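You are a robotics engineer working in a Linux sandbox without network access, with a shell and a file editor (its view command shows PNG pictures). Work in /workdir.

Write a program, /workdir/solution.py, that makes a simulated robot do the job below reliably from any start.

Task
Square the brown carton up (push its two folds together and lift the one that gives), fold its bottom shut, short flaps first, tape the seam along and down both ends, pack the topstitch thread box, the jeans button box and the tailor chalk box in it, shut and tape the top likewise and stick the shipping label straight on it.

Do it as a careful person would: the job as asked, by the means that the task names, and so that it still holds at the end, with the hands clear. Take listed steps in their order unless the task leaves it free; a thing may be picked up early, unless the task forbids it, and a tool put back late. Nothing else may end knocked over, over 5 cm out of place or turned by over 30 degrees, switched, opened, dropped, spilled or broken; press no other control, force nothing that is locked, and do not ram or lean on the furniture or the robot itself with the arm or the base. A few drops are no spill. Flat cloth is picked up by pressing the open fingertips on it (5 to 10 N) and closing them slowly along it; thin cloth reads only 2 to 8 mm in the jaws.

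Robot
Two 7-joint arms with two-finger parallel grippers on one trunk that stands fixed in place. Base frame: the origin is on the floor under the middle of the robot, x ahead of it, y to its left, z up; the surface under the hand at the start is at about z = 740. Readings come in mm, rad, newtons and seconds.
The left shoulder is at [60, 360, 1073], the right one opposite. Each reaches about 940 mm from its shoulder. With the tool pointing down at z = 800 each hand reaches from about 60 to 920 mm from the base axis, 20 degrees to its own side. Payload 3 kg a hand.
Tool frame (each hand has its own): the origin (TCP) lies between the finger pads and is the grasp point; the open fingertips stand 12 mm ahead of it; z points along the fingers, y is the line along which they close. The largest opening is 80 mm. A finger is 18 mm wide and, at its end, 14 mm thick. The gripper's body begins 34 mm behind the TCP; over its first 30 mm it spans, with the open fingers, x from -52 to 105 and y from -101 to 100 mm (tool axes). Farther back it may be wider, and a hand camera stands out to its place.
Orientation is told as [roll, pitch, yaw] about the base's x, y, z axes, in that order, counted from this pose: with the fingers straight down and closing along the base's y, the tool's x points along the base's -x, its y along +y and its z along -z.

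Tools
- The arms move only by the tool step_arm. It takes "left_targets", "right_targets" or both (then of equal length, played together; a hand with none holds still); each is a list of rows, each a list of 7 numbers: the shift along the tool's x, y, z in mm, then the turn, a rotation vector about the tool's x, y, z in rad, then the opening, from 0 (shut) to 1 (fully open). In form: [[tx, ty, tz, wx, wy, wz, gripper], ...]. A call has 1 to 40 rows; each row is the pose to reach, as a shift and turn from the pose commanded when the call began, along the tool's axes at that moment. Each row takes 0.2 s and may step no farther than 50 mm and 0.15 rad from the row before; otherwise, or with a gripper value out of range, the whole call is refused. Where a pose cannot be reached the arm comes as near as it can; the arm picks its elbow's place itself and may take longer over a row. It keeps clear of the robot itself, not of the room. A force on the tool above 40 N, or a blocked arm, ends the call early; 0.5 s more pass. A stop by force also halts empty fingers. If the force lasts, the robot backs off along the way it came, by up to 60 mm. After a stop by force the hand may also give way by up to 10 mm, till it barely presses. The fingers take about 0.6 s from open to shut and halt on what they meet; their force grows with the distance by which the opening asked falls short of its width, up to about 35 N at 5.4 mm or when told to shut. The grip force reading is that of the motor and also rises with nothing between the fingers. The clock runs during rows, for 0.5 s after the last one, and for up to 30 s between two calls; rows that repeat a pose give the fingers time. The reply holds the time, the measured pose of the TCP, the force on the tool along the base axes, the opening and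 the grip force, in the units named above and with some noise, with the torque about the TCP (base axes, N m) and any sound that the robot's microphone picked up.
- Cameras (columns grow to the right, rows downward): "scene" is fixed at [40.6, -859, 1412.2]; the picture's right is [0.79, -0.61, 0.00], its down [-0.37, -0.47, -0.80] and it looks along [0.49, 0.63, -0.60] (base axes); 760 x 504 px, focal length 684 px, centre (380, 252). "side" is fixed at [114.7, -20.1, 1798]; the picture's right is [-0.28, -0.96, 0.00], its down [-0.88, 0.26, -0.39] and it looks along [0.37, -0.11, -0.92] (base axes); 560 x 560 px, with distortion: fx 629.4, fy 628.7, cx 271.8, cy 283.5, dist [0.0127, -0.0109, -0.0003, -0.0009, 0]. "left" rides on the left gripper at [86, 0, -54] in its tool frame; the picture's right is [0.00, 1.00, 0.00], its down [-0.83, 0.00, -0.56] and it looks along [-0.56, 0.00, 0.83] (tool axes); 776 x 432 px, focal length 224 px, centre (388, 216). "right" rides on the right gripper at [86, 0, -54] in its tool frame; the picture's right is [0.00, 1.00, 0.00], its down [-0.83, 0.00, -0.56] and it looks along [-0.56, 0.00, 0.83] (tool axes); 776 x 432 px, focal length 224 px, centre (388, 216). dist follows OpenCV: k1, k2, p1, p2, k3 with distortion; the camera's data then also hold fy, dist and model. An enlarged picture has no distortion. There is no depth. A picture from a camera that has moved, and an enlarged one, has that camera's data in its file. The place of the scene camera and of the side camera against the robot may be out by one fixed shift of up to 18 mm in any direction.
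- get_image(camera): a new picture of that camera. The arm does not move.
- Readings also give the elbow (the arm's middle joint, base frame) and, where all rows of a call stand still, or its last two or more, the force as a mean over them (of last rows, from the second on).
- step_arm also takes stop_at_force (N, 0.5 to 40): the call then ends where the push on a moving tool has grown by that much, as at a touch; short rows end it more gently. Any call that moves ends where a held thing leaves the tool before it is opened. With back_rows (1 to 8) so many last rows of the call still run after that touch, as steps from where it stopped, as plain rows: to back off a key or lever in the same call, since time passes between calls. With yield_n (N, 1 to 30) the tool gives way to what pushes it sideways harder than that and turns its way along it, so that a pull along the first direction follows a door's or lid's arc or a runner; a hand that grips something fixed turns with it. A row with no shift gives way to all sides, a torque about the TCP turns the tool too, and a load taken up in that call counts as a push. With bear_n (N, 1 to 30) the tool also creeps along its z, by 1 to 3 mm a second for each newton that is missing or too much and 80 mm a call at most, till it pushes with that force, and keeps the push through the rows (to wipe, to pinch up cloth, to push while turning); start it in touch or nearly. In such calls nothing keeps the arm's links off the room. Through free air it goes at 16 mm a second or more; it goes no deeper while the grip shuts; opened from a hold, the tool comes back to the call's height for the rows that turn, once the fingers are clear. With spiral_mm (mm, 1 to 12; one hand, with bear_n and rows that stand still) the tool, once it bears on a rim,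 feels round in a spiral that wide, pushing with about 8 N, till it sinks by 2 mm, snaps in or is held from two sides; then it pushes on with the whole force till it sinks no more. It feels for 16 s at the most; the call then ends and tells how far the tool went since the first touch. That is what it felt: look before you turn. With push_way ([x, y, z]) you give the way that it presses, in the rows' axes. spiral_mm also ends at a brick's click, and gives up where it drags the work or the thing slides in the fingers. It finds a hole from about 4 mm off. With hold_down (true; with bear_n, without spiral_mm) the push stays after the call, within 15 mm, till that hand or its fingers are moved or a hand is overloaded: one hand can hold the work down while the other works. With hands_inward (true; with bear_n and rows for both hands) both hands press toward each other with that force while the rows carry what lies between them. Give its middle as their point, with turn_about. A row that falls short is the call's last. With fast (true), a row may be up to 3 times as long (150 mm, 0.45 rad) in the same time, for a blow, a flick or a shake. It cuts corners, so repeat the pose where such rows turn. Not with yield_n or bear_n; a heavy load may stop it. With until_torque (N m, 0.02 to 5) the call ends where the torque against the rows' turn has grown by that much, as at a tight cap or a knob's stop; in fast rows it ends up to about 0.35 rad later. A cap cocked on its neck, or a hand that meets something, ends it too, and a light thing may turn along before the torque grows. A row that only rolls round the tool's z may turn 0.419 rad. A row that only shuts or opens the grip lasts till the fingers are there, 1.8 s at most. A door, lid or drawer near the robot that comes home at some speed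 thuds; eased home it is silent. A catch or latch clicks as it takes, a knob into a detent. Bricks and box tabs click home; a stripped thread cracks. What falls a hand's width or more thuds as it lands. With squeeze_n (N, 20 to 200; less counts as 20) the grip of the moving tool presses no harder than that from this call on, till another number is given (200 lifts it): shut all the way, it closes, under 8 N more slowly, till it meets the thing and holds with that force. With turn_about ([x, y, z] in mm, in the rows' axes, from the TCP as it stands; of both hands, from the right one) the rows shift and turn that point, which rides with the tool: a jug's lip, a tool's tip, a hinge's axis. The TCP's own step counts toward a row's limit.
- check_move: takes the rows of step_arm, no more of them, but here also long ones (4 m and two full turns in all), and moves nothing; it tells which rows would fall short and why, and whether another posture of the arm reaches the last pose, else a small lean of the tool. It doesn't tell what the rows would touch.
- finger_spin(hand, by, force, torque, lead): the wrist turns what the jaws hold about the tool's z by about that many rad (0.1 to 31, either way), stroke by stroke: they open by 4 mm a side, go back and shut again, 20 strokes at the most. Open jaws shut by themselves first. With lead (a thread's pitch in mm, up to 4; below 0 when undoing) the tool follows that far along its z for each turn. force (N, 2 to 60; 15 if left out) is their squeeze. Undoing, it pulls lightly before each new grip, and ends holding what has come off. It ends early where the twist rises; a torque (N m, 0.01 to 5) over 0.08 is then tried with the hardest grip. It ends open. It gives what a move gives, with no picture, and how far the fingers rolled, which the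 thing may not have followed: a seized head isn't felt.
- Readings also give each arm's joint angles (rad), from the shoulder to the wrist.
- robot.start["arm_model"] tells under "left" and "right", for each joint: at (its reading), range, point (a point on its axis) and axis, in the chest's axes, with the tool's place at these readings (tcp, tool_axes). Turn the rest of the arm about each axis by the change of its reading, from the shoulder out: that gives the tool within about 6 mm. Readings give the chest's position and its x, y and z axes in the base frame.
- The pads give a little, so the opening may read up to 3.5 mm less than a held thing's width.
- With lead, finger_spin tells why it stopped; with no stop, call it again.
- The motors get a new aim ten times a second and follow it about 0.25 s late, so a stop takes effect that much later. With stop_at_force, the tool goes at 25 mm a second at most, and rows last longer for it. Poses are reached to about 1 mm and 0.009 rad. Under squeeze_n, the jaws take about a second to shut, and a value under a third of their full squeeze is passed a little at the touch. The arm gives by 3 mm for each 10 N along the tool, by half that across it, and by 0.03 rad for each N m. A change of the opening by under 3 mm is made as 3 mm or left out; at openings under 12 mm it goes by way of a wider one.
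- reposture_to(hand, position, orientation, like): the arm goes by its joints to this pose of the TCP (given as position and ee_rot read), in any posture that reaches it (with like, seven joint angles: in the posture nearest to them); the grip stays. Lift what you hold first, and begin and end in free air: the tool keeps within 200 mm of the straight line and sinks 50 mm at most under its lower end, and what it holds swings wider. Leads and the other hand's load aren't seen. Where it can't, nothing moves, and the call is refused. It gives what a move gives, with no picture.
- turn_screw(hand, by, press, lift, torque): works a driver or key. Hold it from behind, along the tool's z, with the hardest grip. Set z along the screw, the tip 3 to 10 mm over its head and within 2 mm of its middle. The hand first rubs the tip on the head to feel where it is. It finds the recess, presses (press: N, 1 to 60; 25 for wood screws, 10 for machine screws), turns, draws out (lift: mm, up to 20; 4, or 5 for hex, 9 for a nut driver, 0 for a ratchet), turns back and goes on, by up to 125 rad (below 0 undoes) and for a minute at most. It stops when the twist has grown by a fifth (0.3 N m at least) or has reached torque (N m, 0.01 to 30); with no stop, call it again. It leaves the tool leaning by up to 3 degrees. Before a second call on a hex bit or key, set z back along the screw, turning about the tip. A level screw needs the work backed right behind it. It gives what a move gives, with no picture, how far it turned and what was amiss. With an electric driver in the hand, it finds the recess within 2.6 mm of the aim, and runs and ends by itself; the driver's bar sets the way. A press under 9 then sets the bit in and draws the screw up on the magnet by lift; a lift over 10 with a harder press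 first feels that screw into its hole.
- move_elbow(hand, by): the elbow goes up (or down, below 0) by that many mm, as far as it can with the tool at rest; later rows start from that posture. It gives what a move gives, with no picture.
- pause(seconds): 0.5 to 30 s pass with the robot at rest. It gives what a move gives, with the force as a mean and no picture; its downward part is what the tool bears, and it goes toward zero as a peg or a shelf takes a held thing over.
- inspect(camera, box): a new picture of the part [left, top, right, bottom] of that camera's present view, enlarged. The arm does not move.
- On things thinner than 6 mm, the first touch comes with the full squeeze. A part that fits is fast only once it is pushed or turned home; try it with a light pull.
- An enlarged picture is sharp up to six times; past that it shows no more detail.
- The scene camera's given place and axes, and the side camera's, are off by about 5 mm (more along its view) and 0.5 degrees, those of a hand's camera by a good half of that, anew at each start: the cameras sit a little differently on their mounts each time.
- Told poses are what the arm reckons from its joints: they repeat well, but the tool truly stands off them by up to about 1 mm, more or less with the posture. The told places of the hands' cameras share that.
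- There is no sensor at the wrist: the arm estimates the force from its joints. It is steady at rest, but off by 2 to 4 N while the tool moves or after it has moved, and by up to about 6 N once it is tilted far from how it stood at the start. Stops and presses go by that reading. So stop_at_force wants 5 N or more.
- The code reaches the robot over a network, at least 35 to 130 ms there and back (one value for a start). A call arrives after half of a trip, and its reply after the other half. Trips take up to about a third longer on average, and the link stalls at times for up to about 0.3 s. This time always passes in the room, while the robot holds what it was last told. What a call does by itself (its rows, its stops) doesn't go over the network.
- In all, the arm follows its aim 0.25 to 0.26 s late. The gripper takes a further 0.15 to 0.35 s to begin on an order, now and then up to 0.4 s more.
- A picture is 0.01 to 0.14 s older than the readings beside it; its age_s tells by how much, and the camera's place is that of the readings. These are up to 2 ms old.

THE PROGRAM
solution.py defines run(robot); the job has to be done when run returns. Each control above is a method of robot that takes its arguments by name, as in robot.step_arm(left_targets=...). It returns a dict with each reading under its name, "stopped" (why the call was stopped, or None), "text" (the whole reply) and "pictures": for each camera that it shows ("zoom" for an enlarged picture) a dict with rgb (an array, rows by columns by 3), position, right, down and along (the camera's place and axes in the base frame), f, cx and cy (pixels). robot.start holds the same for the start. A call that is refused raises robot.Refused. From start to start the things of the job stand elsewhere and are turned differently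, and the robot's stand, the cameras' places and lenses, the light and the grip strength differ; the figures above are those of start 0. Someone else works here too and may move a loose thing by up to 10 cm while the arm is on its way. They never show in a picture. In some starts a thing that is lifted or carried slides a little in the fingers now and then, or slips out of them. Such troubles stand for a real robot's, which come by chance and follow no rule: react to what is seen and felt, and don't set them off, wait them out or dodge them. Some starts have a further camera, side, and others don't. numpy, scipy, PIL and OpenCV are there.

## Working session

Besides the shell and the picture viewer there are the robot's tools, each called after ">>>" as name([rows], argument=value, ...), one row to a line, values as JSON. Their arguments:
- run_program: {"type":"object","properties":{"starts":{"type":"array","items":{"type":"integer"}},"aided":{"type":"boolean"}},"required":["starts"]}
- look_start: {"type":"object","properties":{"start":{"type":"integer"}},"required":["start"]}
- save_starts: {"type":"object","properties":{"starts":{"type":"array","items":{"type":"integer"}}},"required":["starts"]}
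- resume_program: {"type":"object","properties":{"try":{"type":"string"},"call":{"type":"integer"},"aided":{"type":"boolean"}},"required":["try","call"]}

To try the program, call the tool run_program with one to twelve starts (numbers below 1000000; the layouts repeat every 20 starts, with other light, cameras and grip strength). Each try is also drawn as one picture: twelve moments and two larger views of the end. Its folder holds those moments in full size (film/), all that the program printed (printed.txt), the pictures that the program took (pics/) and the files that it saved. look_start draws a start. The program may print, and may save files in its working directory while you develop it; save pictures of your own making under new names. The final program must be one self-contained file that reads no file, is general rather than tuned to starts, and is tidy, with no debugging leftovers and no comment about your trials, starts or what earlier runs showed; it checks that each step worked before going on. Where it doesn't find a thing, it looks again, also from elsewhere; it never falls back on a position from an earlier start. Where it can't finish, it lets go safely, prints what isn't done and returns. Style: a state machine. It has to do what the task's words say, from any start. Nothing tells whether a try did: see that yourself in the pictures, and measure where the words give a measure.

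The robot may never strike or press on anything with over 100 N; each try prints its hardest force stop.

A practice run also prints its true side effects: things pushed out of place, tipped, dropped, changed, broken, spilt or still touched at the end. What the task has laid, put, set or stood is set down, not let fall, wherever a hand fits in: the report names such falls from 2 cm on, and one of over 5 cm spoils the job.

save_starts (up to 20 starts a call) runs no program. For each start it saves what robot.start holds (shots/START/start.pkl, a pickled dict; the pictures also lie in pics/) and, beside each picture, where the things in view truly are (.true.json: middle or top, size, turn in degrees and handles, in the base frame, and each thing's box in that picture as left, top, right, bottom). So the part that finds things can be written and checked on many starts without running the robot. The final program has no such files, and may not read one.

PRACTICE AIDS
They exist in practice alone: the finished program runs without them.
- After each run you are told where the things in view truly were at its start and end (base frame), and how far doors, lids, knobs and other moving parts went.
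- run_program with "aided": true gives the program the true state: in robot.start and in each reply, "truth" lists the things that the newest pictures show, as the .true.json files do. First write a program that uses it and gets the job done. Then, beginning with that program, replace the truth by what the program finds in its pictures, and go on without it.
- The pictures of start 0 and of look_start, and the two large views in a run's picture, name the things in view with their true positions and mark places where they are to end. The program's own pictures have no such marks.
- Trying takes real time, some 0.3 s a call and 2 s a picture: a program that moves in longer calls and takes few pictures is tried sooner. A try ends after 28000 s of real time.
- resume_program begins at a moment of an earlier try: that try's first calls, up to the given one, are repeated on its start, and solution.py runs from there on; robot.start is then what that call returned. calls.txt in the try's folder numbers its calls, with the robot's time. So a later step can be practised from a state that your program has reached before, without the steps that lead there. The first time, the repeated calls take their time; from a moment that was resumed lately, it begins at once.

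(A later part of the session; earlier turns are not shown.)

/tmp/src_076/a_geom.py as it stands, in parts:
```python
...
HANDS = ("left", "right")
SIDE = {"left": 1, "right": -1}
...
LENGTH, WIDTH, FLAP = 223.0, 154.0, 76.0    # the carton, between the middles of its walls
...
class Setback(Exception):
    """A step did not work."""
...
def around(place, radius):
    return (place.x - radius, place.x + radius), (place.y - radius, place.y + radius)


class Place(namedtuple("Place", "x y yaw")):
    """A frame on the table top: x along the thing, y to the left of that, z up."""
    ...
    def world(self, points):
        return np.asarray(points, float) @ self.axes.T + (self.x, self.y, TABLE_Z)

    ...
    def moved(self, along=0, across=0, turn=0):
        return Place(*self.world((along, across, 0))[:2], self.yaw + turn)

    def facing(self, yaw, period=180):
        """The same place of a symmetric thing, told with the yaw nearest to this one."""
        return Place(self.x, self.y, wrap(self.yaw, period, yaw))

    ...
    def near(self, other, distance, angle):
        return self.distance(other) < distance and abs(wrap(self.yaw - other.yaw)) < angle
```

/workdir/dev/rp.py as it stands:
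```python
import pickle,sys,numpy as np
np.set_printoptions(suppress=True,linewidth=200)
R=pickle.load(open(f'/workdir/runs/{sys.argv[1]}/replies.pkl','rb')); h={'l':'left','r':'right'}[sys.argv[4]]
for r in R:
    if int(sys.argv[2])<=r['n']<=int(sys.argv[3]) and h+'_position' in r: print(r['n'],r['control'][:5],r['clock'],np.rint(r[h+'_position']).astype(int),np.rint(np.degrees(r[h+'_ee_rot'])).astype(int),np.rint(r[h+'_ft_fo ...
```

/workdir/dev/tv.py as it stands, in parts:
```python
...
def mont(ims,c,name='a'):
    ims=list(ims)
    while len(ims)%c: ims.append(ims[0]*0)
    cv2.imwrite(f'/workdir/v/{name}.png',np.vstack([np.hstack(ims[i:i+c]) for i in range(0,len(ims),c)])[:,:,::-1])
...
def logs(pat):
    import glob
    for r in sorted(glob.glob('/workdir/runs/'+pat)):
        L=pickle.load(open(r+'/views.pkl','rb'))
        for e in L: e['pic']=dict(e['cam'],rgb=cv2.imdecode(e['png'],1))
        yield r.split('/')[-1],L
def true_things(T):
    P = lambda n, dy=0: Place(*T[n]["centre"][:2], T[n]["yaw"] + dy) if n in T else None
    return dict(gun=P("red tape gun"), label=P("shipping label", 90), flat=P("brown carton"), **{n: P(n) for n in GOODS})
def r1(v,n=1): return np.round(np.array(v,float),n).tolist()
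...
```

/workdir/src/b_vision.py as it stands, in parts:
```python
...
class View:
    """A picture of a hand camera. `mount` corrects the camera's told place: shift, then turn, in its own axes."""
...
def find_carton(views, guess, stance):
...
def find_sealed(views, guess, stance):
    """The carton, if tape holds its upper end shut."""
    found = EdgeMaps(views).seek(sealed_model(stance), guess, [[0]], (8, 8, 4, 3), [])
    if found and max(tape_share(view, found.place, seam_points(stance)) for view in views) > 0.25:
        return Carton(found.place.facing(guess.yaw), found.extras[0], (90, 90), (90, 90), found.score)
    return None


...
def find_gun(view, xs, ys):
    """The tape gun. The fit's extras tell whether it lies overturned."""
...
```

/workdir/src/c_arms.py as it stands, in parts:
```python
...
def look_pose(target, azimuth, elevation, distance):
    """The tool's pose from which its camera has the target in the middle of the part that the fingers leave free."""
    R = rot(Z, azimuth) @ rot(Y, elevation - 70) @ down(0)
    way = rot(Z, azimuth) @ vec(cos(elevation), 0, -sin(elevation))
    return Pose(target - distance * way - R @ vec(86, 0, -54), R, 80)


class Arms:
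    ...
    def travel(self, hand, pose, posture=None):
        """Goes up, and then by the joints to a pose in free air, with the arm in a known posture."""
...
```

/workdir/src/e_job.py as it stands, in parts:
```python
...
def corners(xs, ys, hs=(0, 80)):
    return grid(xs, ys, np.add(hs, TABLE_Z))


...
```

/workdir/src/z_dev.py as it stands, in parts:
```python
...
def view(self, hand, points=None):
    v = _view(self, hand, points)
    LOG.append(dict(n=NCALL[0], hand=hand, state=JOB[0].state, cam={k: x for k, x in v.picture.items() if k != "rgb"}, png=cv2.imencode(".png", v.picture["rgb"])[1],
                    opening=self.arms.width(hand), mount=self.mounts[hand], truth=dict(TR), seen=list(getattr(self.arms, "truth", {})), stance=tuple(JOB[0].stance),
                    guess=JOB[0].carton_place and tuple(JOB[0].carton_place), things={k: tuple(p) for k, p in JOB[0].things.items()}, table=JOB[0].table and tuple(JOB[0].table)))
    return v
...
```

>>> resume_program(try="076_start50", call=235, aided=true)

```text
start 50: the program ran to its end; ended at 628 s after 87 calls; force stops 0; side effects: none; picture: runs/077_start50/film.png
truly, at the start (base frame, mm): brown carton middle [500.0, -113.0, 742.0], turned -85.0 degrees; topstitch thread box middle [535.0, 148.0, 757.0], turned 100.0 degrees; brown carton inside top [456.0, -117.0, 818.0], turned -85.0 degrees; jeans button box middle [437.0, 77.0, 755.0], turned 135.0 degrees; tailor chalk box middle [547.0, 289.0, 752.0], turned 53.0 degrees; shipping label middle [644.0, 224.0, 815.0], turned -88.0 degrees; label feeder middle [670.0, 225.0, 777.0], turned -88.0 degrees; brown carton back top flap middle [601.0, -255.0, 751.0], turned to 0.0 degrees (shut 90.0, open 0.0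); brown carton right top flap middle [600.0, -290.0, 744.0], turned to -0.0 degrees (shut 90.0, open 0.0); brown carton back wall middle [513.0, -262.0, 751.0], turned to 178.0 degrees (shut 90.0, open 0.0); brown carton right wall middle [516.0, -298.0, 744.0], turned to 2.0 degrees (shut 90.0, open 0.0); brown carton front top flap middle [589.0, -106.0, 742.0], turned to 0.0 degrees (shut 90.0, open 0.0); brown carton back bottom flap middle [424.0, -270.0, 751.0], turned to 0.0 degrees (shut 90.0, open 0.0); brown carton left top flap middle [582.0, -71.0, 748.0], turned to 0.0 degrees (shut 90.0, open 0.0); brown carton right bottom flap middle [431.0, -304.0, 744.0], turned to -0.0 degrees (shut 90.0, open 0.0); brown carton left wall middle [498.0, -78.0, 748.0], turned to 2.0 degrees (shut 90.0, open 0.0)
truly, at the end (base frame, mm): brown carton middle [561.0, -269.0, 792.0], turned -92.0 degrees; topstitch thread box middle [495.0, -28.0, 757.0], turned -6.0 degrees; brown carton inside top [485.0, -266.0, 748.0], turned -92.0 degrees; jeans button box middle [437.0, 77.0, 755.0], turned 135.0 degrees; tailor chalk box middle [547.0, 289.0, 752.0], turned 53.0 degrees; shipping label middle [644.0, 224.0, 815.0], turned -88.0 degrees; brown carton left top flap middle [489.0, -157.0, 877.0], turned to -0.1 degrees (shut 90.0, open 0.0); brown carton front top flap middle [586.0, -270.0, 872.0], turned to -40.6 degrees (shut 90.0, open 0.0); brown carton back top flap middle [383.0, -268.0, 872.0], turned to -41.3 degrees (shut 90.0, open 0.0); brown carton left wall middle [489.0, -157.0, 792.0], turned to 87.8 degrees (shut 90.0, open 0.0); brown carton right top flap middle [481.0, -381.0, 877.0], turned to 0.2 degrees (shut 90.0, open 0.0); brown carton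 back wall middle [408.0, -269.0, 792.0], turned to 92.2 degrees (shut 90.0, open 0.0); brown carton left bottom flap middle [489.0, -196.0, 748.0], turned to 93.2 degrees (shut 90.0, open 0.0); brown carton front bottom flap middle [523.0, -268.0, 742.0], turned to 90.4 degrees (shut 90.0, open 0.0); brown carton back bottom flap middle [446.0, -270.0, 742.0], turned to 90.3 degrees (shut 90.0, open 0.0); brown carton right wall middle [480.0, -381.0, 792.0], turned to 87.8 degrees (shut 90.0, open 0.0)
truly, parts that move: brown carton back top flap turns from 90 (shut) to 0 (open) degrees: 0 at the start, -74.4 to 5.6 on the way, -41.3 at the end; brown carton right top flap turns from 90 (shut) to 0 (open) degrees: -0 at the start, -0 to 0.3 on the way, 0.2 at the end; brown carton back wall turns from 90 (shut) to 0 (open) degrees: 178 at the start, 45 to 178 on the way, 92.2 at the end; brown carton right wall turns from 90 (shut) to 0 (open) degrees: 2 at the start, 2 to 135 on the way, 87.8 at the end; brown carton front top flap turns from 90 (shut) to 0 (open) degrees: 0 at the start, -73.3 to 4.8 on the way, -40.6 at the end; brown carton back bottom flap turns from 90 (shut) to 0 (open) degrees: 0 at the start, -2 to 90.5 on the way, 90.3 at the end; brown carton left top flap turns from 90 (shut) to 0 (open) degrees: 0 at the start, -0.2 to 0.2 on the way, -0.1 at the end; brown carton right bottom flap turns from 90 (shut) to 0 (open) degrees: -0 at the start, -0 to 162.6 on the way, 92.7 at the end
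[237]   [276] MOVED topstitch thread box [495.0, -127.0, 757.0] [495.0, -29.0, 757.0] -6.0 0
[277][294]pack: reposture_to was refused: it found no way there; nothing moved
[303]pack: reposture_to was refused: it found no way there; nothing moved
[308]pack: reposture_to was refused: it found no way there; nothing moved
[313]pack: reposture_to was refused: it found no way there; nothing moved
[318]Traceback (most recent call last):
  File "solution.py", line 810, in reposture
    reply = self.call("reposture_to", hand=hand, position=pose.p.tolist(),
                      orientation=Rotation.from_matrix(pose.R @ down(0)).as_euler("xyz").tolist(),
                      like=[float(q) for q in posture or upright_posture(hand, pose)])
  File "solution.py", line 2021, in call
    r = _call(self, control, **a)
  File "solution.py", line 712, in call
    raise Refusal(f"{control} was refused: {refusal}") from None
<run_path>.Refusal: reposture_to was refused: it found no way there; nothing moved
stopped
END t=628 calls=322 fails=['pack', 'pack', 'pack', 'pack', 'pack']
```

>>> resume_program(try="076_start55", call=195, aided=true)

```text
start 55: the program ran to its end; ended at 505 s after 44 calls; force stops 0; side effects: none; picture: runs/078_start55/film.png
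truly, at the start (base frame, mm): brown carton middle [400.0, -143.0, 742.0], turned -80.0 degrees; topstitch thread box middle [429.0, 66.0, 757.0], turned -109.0 degrees; brown carton inside top [356.0, -151.0, 818.0], turned -80.0 degrees; jeans button box middle [625.0, 155.0, 755.0], turned 99.0 degrees; tailor chalk box middle [430.0, 233.0, 752.0], turned -172.0 degrees; shipping label middle [633.0, 4.0, 815.0], turned -61.0 degrees; brown carton back top flap middle [514.0, -275.0, 751.0], turned to 0.0 degrees (shut 90.0, open 0.0); brown carton back wall middle [426.0, -291.0, 751.0], turned to 178.0 degrees (shut 90.0, open 0.0); brown carton back bottom flap middle [339.0, -306.0, 751.0], turned to 0.0 degrees (shut 90.0, open 0.0); brown carton front top flap middle [487.0, -128.0, 742.0], turned to 0.0 degrees (shut 90.0, open 0.0); brown carton left top flap middle [477.0, -94.0, 748.0], turned to 0.0 degrees (shut 90.0, open 0.0); label feeder middle [656.0, 16.0, 777.0], turned -61.0 degrees; brown carton left wall middle [394.0, -109.0, 748.0], turned to 2.0 degrees (shut 90.0, open 0.0); brown carton front bottom flap middle [312.0, -159.0, 742.0], turned to 0.0 degrees (shut 90.0, open 0.0); brown carton left bottom flap middle [310.0, -124.0, 748.0], turned to 0.0 degrees (shut 90.0, open 0.0); red tape gun middle [609.0, -601.0, 769.0], turned 13.0 degrees
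truly, at the end (base frame, mm): brown carton middle [425.0, -39.0, 866.0], turned -160.0 degrees; topstitch thread box middle [429.0, 66.0, 757.0], turned -109.0 degrees; brown carton inside top [451.0, -111.0, 911.0], turned -160.0 degrees; jeans button box middle [625.0, 155.0, 755.0], turned 99.0 degrees; tailor chalk box middle [430.0, 233.0, 752.0], turned -172.0 degrees; shipping label middle [633.0, 4.0, 815.0], turned -61.0 degrees; brown carton back bottom flap middle [459.0, -150.0, 917.0], turned to 90.4 degrees (shut 90.0, open 0.0); brown carton right bottom flap middle [380.0, -139.0, 909.0], turned to 96.0 degrees (shut 90.0, open 0.0); brown carton front bottom flap middle [438.0, -75.0, 917.0], turned to 90.5 degrees (shut 90.0, open 0.0); brown carton left bottom flap middle [518.0, -86.0, 910.0], turned to 95.3 degrees (shut 90.0, open 0.0); brown carton back wall middle [473.0, -186.0, 866.0], turned to 92.2 degrees (shut 90.0, open 0.0); brown carton right wall middle [344.0, -151.0, 866.0], turned to 87.8 degrees (shut 90.0, open 0.0); brown carton left wall middle [554.0, -74.0, 866.0], turned to 87.8 degrees (shut 90.0, open 0.0); brown carton back top flap middle [472.0, -185.0, 778.0], turned to 0.6 degrees (shut 90.0, open 0.0); brown carton right top flap middle [344.0, -151.0, 782.0], turned to 0.0 degrees (shut 90.0, open 0.0)
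truly, parts that move: brown carton back top flap turns from 90 (shut) to 0 (open) degrees: 0 at the start, 0 to 1.9 on the way, 0.6 at the end; brown carton back wall turns from 90 (shut) to 0 (open) degrees: 178 at the start, 45 to 178 on the way, 92.2 at the end; brown carton back bottom flap turns from 90 (shut) to 0 (open) degrees: 0 at the start, -2.1 to 90.5 on the way, 90.4 at the end; brown carton front top flap turns from 90 (shut) to 0 (open) degrees: 0 at the start, -0.1 to 1.7 on the way, 1.7 at the end; brown carton left top flap turns from 90 (shut) to 0 (open) degrees: 0 at the start, 0 to 0 on the way, 0 at the end; brown carton left wall turns from 90 (shut) to 0 (open) degrees: 2 at the start, 2 to 135 on the way, 87.8 at the end; brown carton front bottom flap turns from 90 (shut) to 0 (open) degrees: 0 at the start, 0 to 90.5 on the way, 90.5 at the end; brown carton left bottom flap turns from 90 (shut) to 0 (open) degrees: 0 at the start, 0 to 162.2 on the way, 95.3 at the end
[197]tape: reposture_to was refused: it found no way there; nothing moved
[208]tape: reposture_to was refused: it found no way there; nothing moved
[216]tape: reposture_to was refused: it found no way there; nothing moved
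[224]tape: reposture_to was refused: it found no way there; nothing moved
[232]Traceback (most recent call last):
  File "solution.py", line 810, in reposture
    reply = self.call("reposture_to", hand=hand, position=pose.p.tolist(),
                      orientation=Rotation.from_matrix(pose.R @ down(0)).as_euler("xyz").tolist(),
                      like=[float(q) for q in posture or upright_posture(hand, pose)])
  File "solution.py", line 2021, in call
    r = _call(self, control, **a)
  File "solution.py", line 712, in call
    raise Refusal(f"{control} was refused: {refusal}") from None
<run_path>.Refusal: reposture_to was refused: it found no way there; nothing moved
stopped
END t=505 calls=239 fails=['tape', 'tape', 'tape', 'tape', 'tape']
```

```bash
cd /workdir; ls runs | tail -3; python3 dev/rp.py 077_start50 286 304 l q; echo; python3 dev/rp.py 078_start55 198 209 l q;  python3 dev/rp.py 078_start55 198 209 r q; sed -n '294,303p' runs/077_start50/calls.txt; sed -n '197,208p' runs/078_start55/calls.txt
```

```text
076_start57
077_start50
078_start55
286 repos 598.4 [ 422  290 1121] [0 2 0] [ 1  1 -1] 80.1 [ 0.2 -0.6  0.   2.5  0.   1.3  0.2]
287 step_ 600.4 [ 422  290 1121] [0 2 0] [1 1 0] 80.1 [ 0.2 -0.6  0.   2.5  0.   1.3  0.2]
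288 step_ 602.0 [ 422  290 1121] [0 2 0] [ 1  1 -1] 80.1 [ 0.2 -0.6  0.   2.5  0.   1.3  0.2]
289 step_ 602.9 [ 422  290 1121] [0 2 0] [1 1 0] 80.1 [ 0.2 -0.6  0.   2.5  0.   1.3  0.2]
290 pause 604.1 [ 422  290 1121] [0 2 0] [1 1 0] 80.1 [ 0.2 -0.6  0.   2.5  0.   1.3  0.2]
291 step_ 604.9 [ 422  290 1121] [0 2 0] [1 1 0] 80.1 [ 0.2 -0.6  0.   2.5  0.   1.3  0.2]
292 step_ 606.7 [ 422  290 1121] [0 2 0] [ 1  1 -1] 80.1 [ 0.2 -0.6  0.   2.5  0.   1.3  0.2]
293 step_ 608.6 [ 422  290 1121] [0 2 0] [ 1  1 -1] 80.1 [ 0.2 -0.6  0.   2.5  0.   1.3  0.2]
294 pause 609.8 [ 422  290 1121] [0 2 0] [1 1 0] 80.1 [ 0.2 -0.6  0.   2.5  0.   1.3  0.2]
296 repos 611.8 [ 480  201 1120] [0 0 0] [ 2  0 -1] 80.1 [ 0.4 -0.3  0.   2.3  0.   1.2  0.4]
299 pause 613.4 [ 480  201 1120] [0 0 0] [ 2  0 -1] 80.1 [ 0.4 -0.3  0.   2.3  0.   1.2  0.4]
300 step_ 614.6 [ 480  201 1120] [0 0 0] [ 2  0 -1] 80.1 [ 0.4 -0.3  0.   2.3  0.   1.2  0.4]
301 pause 615.8 [ 480  201 1120] [0 0 0] [ 2  0 -1] 80.1 [ 0.4 -0.3  0.   2.3  0.   1.2  0.4]
302 step_ 617.6 [ 480  201 1120] [0 0 0] [ 2  0 -1] 80.1 [ 0.4 -0.3  0.   2.3  0.   1.2  0.4]
303 step_ 618.8 [ 480  201 1120] [0 0 0] [ 2  1 -2] 80.1 [ 0.4 -0.3  0.   2.3  0.   1.2  0.4]

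198 step_ 388.3 [ 429  -56 1098] [  0 -35 -71] [-1  2  1] 79.5 [ 0.7 -0.2  0.1  2.4  0.6  0.4 -0.9]
199 repos 390.2 [ 416 -136 1195] [  0 -15 -60] [-1  0  0] 79.5 [ 0.8 -0.   0.1  1.8  0.   1.1 -0.1]
200 step_ 391.5 [ 416 -136 1195] [  0 -15 -60] [-2  0  0] 79.5 [ 0.8 -0.   0.1  1.8  0.   1.1 -0.1]
201 repos 394.0 [ 416 -136 1195] [  0 -15 -60] [-1  0  2] 79.5 [ 0.8 -0.   0.1  1.8  0.   1.1 -0.1]
204 repos 413.4 [ 416 -215 1217] [  0  -5 -35] [-1  2  0] 79.5 [ 1.   0.4  0.   1.2 -0.   1.5  0.4]
208 pause 415.0 [ 416 -215 1217] [  0  -5 -35] [-1  2  1] 79.5 [ 1.   0.4  0.   1.2 -0.   1.5  0.4]
209 repos 416.7 [ 417 -136 1195] [  0 -15 -60] [-1  0  1] 79.5 [ 0.9 -0.   0.   1.8  0.   1.1 -0.1]
198 step_ 388.3 [ 480 -562 1180] [ 25  32 -24] [ 2  2 -2] 0.0 [ 0.1  0.1 -0.7  1.7  0.4  2.  -0.1]
199 repos 390.2 [ 479 -562 1180] [ 25  32 -24] [ 2  1 -2] 0.0 [ 0.1  0.1 -0.7  1.7  0.4  2.  -0.1]
200 step_ 391.5 [ 480 -562 1180] [ 25  32 -24] [ 2  1 -2] 80.0 [ 0.1  0.1 -0.7  1.7  0.4  2.  -0.1]
201 repos 394.0 [ 416 -402 1195] [  0 -15  60] [ 1  0 -3] 80.0 [-0.3 -0.7  0.   2.4  0.3  1.3 -1.4]
204 repos 413.4 [ 416 -402 1195] [  0 -15  60] [ 1  0 -3] 80.0 [-0.3 -0.7  0.   2.4  0.3  1.4 -1.4]
208 pause 415.0 [ 416 -402 1195] [  0 -15  60] [ 1  0 -3] 80.0 [-0.3 -0.7  0.   2.4  0.3  1.4 -1.4]
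209 repos 416.7 [ 416 -402 1195] [  0 -15  60] [ 1  0 -3] 80.0 [-0.3 -0.7  0.   2.4  0.3  1.4 -1.4]
294 609.8 s pause
295 611.8 s reposture_to
296 612.0 s get_image
297 613.4 s pause
298 614.6 s step_arm
299 615.8 s pause
300 617.6 s step_arm
301 618.8 s step_arm
302 620.4 s reposture_to
303 620.6 s get_image
197 387.2 s get_image
198 388.3 s step_arm
199 390.2 s reposture_to
200 391.5 s step_arm
201 394.0 s reposture_to
202 394.1 s inspect
203 394.2 s inspect
204 413.4 s reposture_to
205 413.6 s get_image
206 415.0 s pause
207 416.7 s reposture_to
208 416.8 s inspect
```

```bash
cd /workdir; dev/sub <<'E'
@@ e_job
<<<<
            ("left", (330, 700), -30), ("right", (330, 450), 45))
====
            ("left", (330, 700), -30), ("right", (330, 450), 45))
VIEWPOINTS = ((60, 55), (85, 52), (48, 46))     # azimuth and elevation for looking with both cameras
>>>>
<<<<
    def both_views(self, middle, radius, height):
....
            yield self.views
====
    def both_views(self, middle, radius, height, viewpoint):
        """Views of a thing on the table from its near left and its near right. The hand in the other's way goes first."""
        target, (azimuth, elevation) = middle.world((0, 0, height / 2)), viewpoint
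        for hand in sorted(HANDS, key=lambda hand: SIDE[hand] * (self.arms.aim[hand].p[1] - middle.y)):
            self.arms.travel(hand, look_pose(target, -azimuth * SIDE[hand], elevation, 500 - height / 4))
        self.views = [self.cameras.view(hand, corners(*around(middle, radius), (0, height))) for hand in HANDS]
        return self.views
>>>>
<<<<
            for views in self.both_views(self.things["flat"].moved(50), 230, 130):
====
            for viewpoint, radius in zip(VIEWPOINTS, (230, 320, 320)):
                views = self.both_views(self.things["flat"].moved(50), radius, 130, viewpoint)
>>>>
<<<<
    def carton_about(self, guess):
....
        raise Setback("the standing carton cannot be made out")
====
    def carton_about(self, guess, radius, viewpoint):
        try:
            views = self.both_views(guess, radius, self.stance.top + FLAP, viewpoint)
        except Refusal:
            return None
        return (self.tape_laid and find_sealed(views, guess, self.stance)) or find_carton(views, guess, self.stance)

    def see_carton(self):
        """Looks where the carton was, then around there. If it seems to stand elsewhere, it gets a second look."""
        looks = [((0, 0, 0), 170, VIEWPOINTS[0]), ((0, 0, 0), 280, VIEWPOINTS[1])]
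        looks += [(shift, 280, VIEWPOINTS[0]) for shift in ((0, 170, 0), (0, -150, 0), (150, 0, 0), (0, 0, 80))]
        for shift, radius, viewpoint in looks + [((0, 0, 0), 220, VIEWPOINTS[2])]:
            carton = self.carton_about(Place(*np.add(self.carton_place, shift)), radius, viewpoint)
            if carton and not carton.place.facing(self.carton_place.yaw).near(self.carton_place, 60, 25):
                carton = self.carton_about(carton.place, 190, VIEWPOINTS[0])
            if carton:
                self.carton_place, self.flap_angles = carton.place, np.array([carton.short, carton.long])
                return carton
        raise Setback("the standing carton cannot be made out")
>>>>
<<<<
        far = int((halfway.axes @ way)[0] > 0)
====
        far = int(halfway.axes @ way @ (X - 0.3 * Y) > 0)
>>>>
E
dev/build maxfail=4; python3 dev/mock.py 7,0,0 11,0.01,1; dev/build maxfail=4 resume=076_start55:195:gun,076_start50:235:top,076_start14:390
```

```text
7 0.0 0 ok [] ['[443]END t=0 calls=451 fails=[]']
11 0.01 1 ok [] ["ils=['place_flat', 'turn_over', 'return_gun', 'return_gun']"]
```

>>> resume_program(try="076_start55", call=195, aided=true)

```text
start 55: the program ran to its end; ended at 1281 s after 471 calls; force stops 0; side effects: none; picture: runs/079_start55/film.png
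truly, at the start (base frame, mm): brown carton middle [400.0, -143.0, 742.0], turned -80.0 degrees; topstitch thread box middle [429.0, 66.0, 757.0], turned -109.0 degrees; brown carton inside top [356.0, -151.0, 818.0], turned -80.0 degrees; jeans button box middle [625.0, 155.0, 755.0], turned 99.0 degrees; tailor chalk box middle [430.0, 233.0, 752.0], turned -172.0 degrees; shipping label middle [633.0, 4.0, 815.0], turned -61.0 degrees; brown carton back top flap middle [514.0, -275.0, 751.0], turned to 0.0 degrees (shut 90.0, open 0.0); brown carton back wall middle [426.0, -291.0, 751.0], turned to 178.0 degrees (shut 90.0, open 0.0); brown carton back bottom flap middle [339.0, -306.0, 751.0], turned to 0.0 degrees (shut 90.0, open 0.0); brown carton front top flap middle [487.0, -128.0, 742.0], turned to 0.0 degrees (shut 90.0, open 0.0); brown carton left top flap middle [477.0, -94.0, 748.0], turned to 0.0 degrees (shut 90.0, open 0.0); label feeder middle [656.0, 16.0, 777.0], turned -61.0 degrees; brown carton left wall middle [394.0, -109.0, 748.0], turned to 2.0 degrees (shut 90.0, open 0.0); brown carton front bottom flap middle [312.0, -159.0, 742.0], turned to 0.0 degrees (shut 90.0, open 0.0); brown carton left bottom flap middle [310.0, -124.0, 748.0], turned to 0.0 degrees (shut 90.0, open 0.0); red tape gun middle [609.0, -601.0, 769.0], turned 13.0 degrees
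truly, at the end (base frame, mm): brown carton middle [498.0, -348.0, 792.0], turned -159.0 degrees; topstitch thread box middle [467.0, -279.0, 761.0], turned 111.0 degrees; brown carton inside top [470.0, -277.0, 748.0], turned -159.0 degrees; jeans button box middle [467.0, -277.0, 817.0], turned -69.0 degrees; shipping label middle [487.0, -230.0, 845.0], turned -68.0 degrees; red tape gun middle [609.0, -600.0, 769.0], turned 14.0 degrees; brown carton front top flap middle [484.0, -313.0, 843.0], turned to 90.4 degrees (shut 90.0, open 0.0); brown carton right top flap middle [398.0, -303.0, 835.0], turned to 96.3 degrees (shut 90.0, open 0.0); brown carton left top flap middle [537.0, -252.0, 836.0], turned to 95.3 degrees (shut 90.0, open 0.0)
truly, parts that move: brown carton back top flap turns from 90 (shut) to 0 (open) degrees: 0 at the start, -74.8 to 90.5 on the way, 90.5 at the end; brown carton back wall turns from 90 (shut) to 0 (open) degrees: 178 at the start, 92.2 to 178 on the way, 92.2 at the end; brown carton back bottom flap turns from 90 (shut) to 0 (open) degrees: 0 at the start, 0 to 90.4 on the way, 90 at the end; brown carton front top flap turns from 90 (shut) to 0 (open) degrees: 0 at the start, -73.5 to 90.5 on the way, 90.4 at the end; brown carton left top flap turns from 90 (shut) to 0 (open) degrees: 0 at the start, 0 to 162.3 on the way, 95.3 at the end; brown carton left wall turns from 90 (shut) to 0 (open) degrees: 2 at the start, 2 to 87.8 on the way, 87.8 at the end; brown carton front bottom flap turns from 90 (shut) to 0 (open) degrees: 0 at the start, 0 to 90.5 on the way, 90 at the end; brown carton left bottom flap turns from 90 (shut) to 0 (open) degrees: 0 at the start, 0 to 95.3 on the way, 91.7 at the end
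[197]tape: the gun does not stay where it was seen
[251]   close gun [658.1, -462.3, 279.2] True err [6.1, 1.7, -0.8]
   [279] SLID gun [[9, 0, 5], [4, 1, 5]] w 22.1
   [280] SLID gun [[-52, 0, 3], [-18, 0, 11]] w 22.1
   [282] SLID gun [[145, 0, -126], [49, 1, -36]] w 22.1
   close gun [484.4, -628.8, -34.1] False err [0.4, -0.8, 0.9]
[304][316]   tape 100 100 100
[325] turn_over   work place [490.0, -270.0, 18.0]
[340] flare[351][357] pack[368]   [383] SLID topstitch thread box [[-2, 0, 6]] w 48.8
   packed topstitch thread box [0,0,4] -90 99
[390]   packed tailor chalk box [1,1,38] 90 100
[411]   packed jeans button box [1,-1,62] -90 99
[432][432] short_flaps[441][447] long_flaps[458][468][474] tape <r> <rr> <r> <rrrrrr> <r> <r> <rr> <s>   [505] SLID gun [[-2, 1, 47], [-8, -18, 50]] w 0.0
   [505] ['stopped in row 24 (right hand): the held thing left the tool; the commanded pose is now the measured one']
       ([436.9, -86.6, 968.7], [0.0, 1.0, 2.0], [-0.2, 0.27, 1.09, 2.43, 0.3, 0.02, -0.73]) ([470.9, -748.7, 813.4], [1.0, 0.9, -2.8], [-0.39, 0.5, -0.34, 2.2, 1.0, 0.44, -1.67])
tape: what the hand held slipped out
[514]   close gun [521.5, -726.0, 17.8] False err [0.5, -0.0, -0.2]
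   [534] SLID gun [[19, -11, 41], [11, -37, 43]] w 0.0
   [534] ['stopped in row 5 (right hand): the held thing left the tool; the commanded pose is now the measured one']
       ([422.4, 289.8, 1120.3], [-0.8, 1.1, -0.9], [0.18, -0.57, 0.0, 2.49, 0.01, 1.26, 0.18]) ([481.3, -750.0, 814.1], [1.5, 0.7, -1.8], [-0.98, 0.48, 0.22, 2.21, 0.48, 0.33, -1.44])
tape: what the hand held slipped out
[540]   close gun [511.0, -737.4, 27.6] False err [1.0, 0.6, 0.6]
   [558] ['stopped in row 3 (right hand): the held thing left the tool; the commanded pose is now the measured one']
       ([422.2, 289.8, 1120.4], [-0.6, 0.0, -0.2], [0.19, -0.57, 0.0, 2.49, 0.01, 1.26, 0.19]) ([484.8, -769.6, 814.5], [0.9, 0.6, -1.7], [-1.06, 0.53, 0.26, 2.11, 0.35, 0.46, -1.64])
tape: what the hand held slipped out
[564]   close gun [509.8, -751.3, 27.6] False err [0.8, 0.7, 0.6]
[588]   tape 100 100 100
[596] label   label None
[621]   label (array([36., 37.,  0.]), np.float64(0.5), 0.99)
[627] press_label   label (array([36., 37.,  0.]), np.float64(0.4), 0.99)
[644] return_gun[658]END t=1281 calls=666 fails=['tape', 'tape', 'tape', 'tape']
```

```bash
cd /workdir; python3 - <<'E'
import pickle,numpy as np
R=pickle.load(open('/workdir/runs/079_start55/replies.pkl','rb'))
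for r in R:
    if (503<=r['n']<=505 or 528<=r['n']<=534 or 553<=r['n']<=558 or 578<=r['n']<=584) and 'right_position' in r: print(r['n'],r['control'][:5],r['clock'],np.rint(r['right_position']).astype(int),np.rint(np.degrees(r['right_ee_rot'])).astype(int),np.rint(r['right_ft_force']).astype(int),r['right_ft_torque'],r['right_grip_width'],r['right_gripper_force'])
E
cat > dev/t42.py <<'E'
exec(open('/workdir/dev/tv.py').read())
ims=[]
for r,L in logs(sys.argv[1]):
    for e in L:
        if int(sys.argv[2])<=e['n']<=int(sys.argv[3]) and e['hand']=='right' and 'gun' in e['things']:
            v=View(e['pic'],e['mount'],e['opening']); g=Place(*e['things']['gun']); T=true_things(e['truth'])['gun']
            f=find_gun(v,*around(g,260)); print(e['n'],r1(g,0),r1(T,0),f and (r1(f.place,0),f.extras,round(f.score,2)),r1(v.eye,0),e['pic']['rgb'].shape,round(e['pic']['f']))
            ims.append(cv2.resize(e['pic']['rgb'],(582,324)))
mont(ims[-6:],3)
E
python3 dev/t42.py 079_start55 200 250
```

```text
503 step_ 1025.7 [ 280 -347  967] [ 63  56 -12] [ 4  1 -8] [0.15, 0.3, 0.67] 22.2 30.1
504 step_ 1028.8 [ 409 -482 1038] [ 37  69 -35] [ 3  2 -8] [-0.03, 0.41, 0.68] 22.1 30.4
505 step_ 1034.3 [ 471 -749  813] [  0 -17   5] [ 1  1 -3] [-0.07, -0.01, -0.05] 0.0 23.5
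528 repos 1066.4 [ 490 -753 1040] [  0 -17  18] [ 0  2 -2] [-0.13, 0.13, 0.05] 80.0 0.0
529 step_ 1068.6 [ 491 -751  819] [  0 -17  18] [ 1  2 -2] [-0.37, 0.02, -0.02] 43.9 0.1
530 step_ 1071.1 [ 491 -752  768] [  0 -17  18] [ 2  1 -1] [-0.09, -0.03, 0.0] 43.9 0.1
531 step_ 1072.5 [ 491 -752  768] [  0 -17  18] [ 0  2 -2] [-0.11, -0.27, -0.17] 22.1 30.1
532 pause 1073.7 [ 491 -752  768] [  0 -17  18] [0 4 1] [-0.42, 0.01, -0.05] 22.1 30.4
533 step_ 1074.8 [ 491 -751  813] [  0 -17  18] [ 1  0 -7] [-0.1, 0.11, -0.03] 22.1 29.7
534 step_ 1076.3 [ 481 -750  814] [  0 -17  12] [ 2  1 -2] [-0.01, -0.05, -0.02] 0.0 20.0
553 repos 1101.0 [ 485 -768 1040] [  0 -17  28] [ 1  1 -2] [-0.19, -0.06, 0.05] 79.8 0.1
554 step_ 1103.2 [ 485 -770  820] [  0 -17  28] [ 1  1 -1] [-0.18, -0.09, 0.15] 43.8 0.1
555 step_ 1105.8 [ 485 -770  769] [  0 -17  28] [ 2  0 -2] [-0.22, 0.08, 0.16] 43.8 0.0
556 step_ 1107.6 [ 485 -770  770] [  0 -17  28] [ 1  0 -1] [-0.22, 0.27, 0.1] 22.1 29.6
557 pause 1108.8 [ 485 -770  770] [  0 -17  28] [ 1  1 -1] [-0.11, 0.31, 0.11] 22.1 30.3
558 step_ 1110.2 [ 485 -770  814] [  0 -17  28] [ 1  1 -2] [-0.21, -0.11, -0.05] 0.0 23.8
578 step_ 1137.7 [ 484 -781  819] [  0 -17  28] [ 2  1 -3] [-0.19, -0.15, -0.03] 43.9 0.0
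579 step_ 1140.2 [ 484 -781  769] [  0 -17  28] [ 1  0 -2] [-0.11, 0.09, 0.12] 43.9 0.1
580 step_ 1141.6 [ 484 -782  769] [  0 -17  28] [ 0  1 -1] [-0.08, 0.36, -0.01] 22.1 29.8
581 pause 1142.8 [ 484 -782  769] [  0 -17  28] [0 1 0] [0.2, -0.32, 0.02] 22.1 30.2
582 step_ 1143.9 [ 484 -782  813] [  0 -17  28] [ 1 -1 -8] [-0.26, -0.03, 0.08] 22.1 29.7
583 step_ 1146.3 [ 471 -748  814] [  0 -17   5] [ 1 -2 -6] [0.08, 0.12, -0.04] 22.1 30.2
584 step_ 1147.2 [ 471 -748  785] [  0 -17   5] [ 1  0 -6] [-0.23, 0.31, -0.12] 22.1 30.3
203 [480.0, -568.0, 5.0] nan ([612.0, -487.0, 287.0], True, 0.7) [368.0, -481.0, 1218.0] (432, 776, 3) 349
207 [480.0, -568.0, 5.0] nan None [468.0, -532.0, 1204.0] (432, 776, 3) 224
211 [480.0, -568.0, 5.0] [622.0, -482.0, -76.0] None [369.0, -311.0, 1218.0] (432, 776, 3) 240
215 [480.0, -568.0, 5.0] [622.0, -482.0, -76.0] None [324.0, -325.0, 1217.0] (432, 776, 3) 342
218 [480.0, -568.0, 5.0] [625.0, -480.0, -76.0] ([627.0, -478.0, 284.0], True, 0.69) [349.0, -578.0, 1086.0] (432, 776, 3) 224
221 [627.0, -478.0, -76.0] [629.0, -478.0, -77.0] None [596.0, -350.0, 1086.0] (432, 776, 3) 236
228 [627.0, -478.0, -76.0] [631.0, -476.0, -77.0] ([633.0, -474.0, 283.0], True, 0.71) [362.0, -503.0, 1169.0] (432, 776, 3) 322
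231 [633.0, -474.0, 283.0] [635.0, -475.0, -77.0] None [603.0, -346.0, 1086.0] (432, 776, 3) 234
238 [633.0, -474.0, 283.0] [636.0, -473.0, -78.0] ([638.0, -471.0, 283.0], True, 0.71) [362.0, -503.0, 1169.0] (432, 776, 3) 320
241 [638.0, -471.0, 283.0] [640.0, -472.0, -78.0] None [611.0, -342.0, 1086.0] (432, 776, 3) 234
248 [638.0, -471.0, 283.0] [641.0, -470.0, -79.0] ([644.0, -467.0, 282.0], True, 0.73) [362.0, -504.0, 1169.0] (432, 776, 3) 320
```

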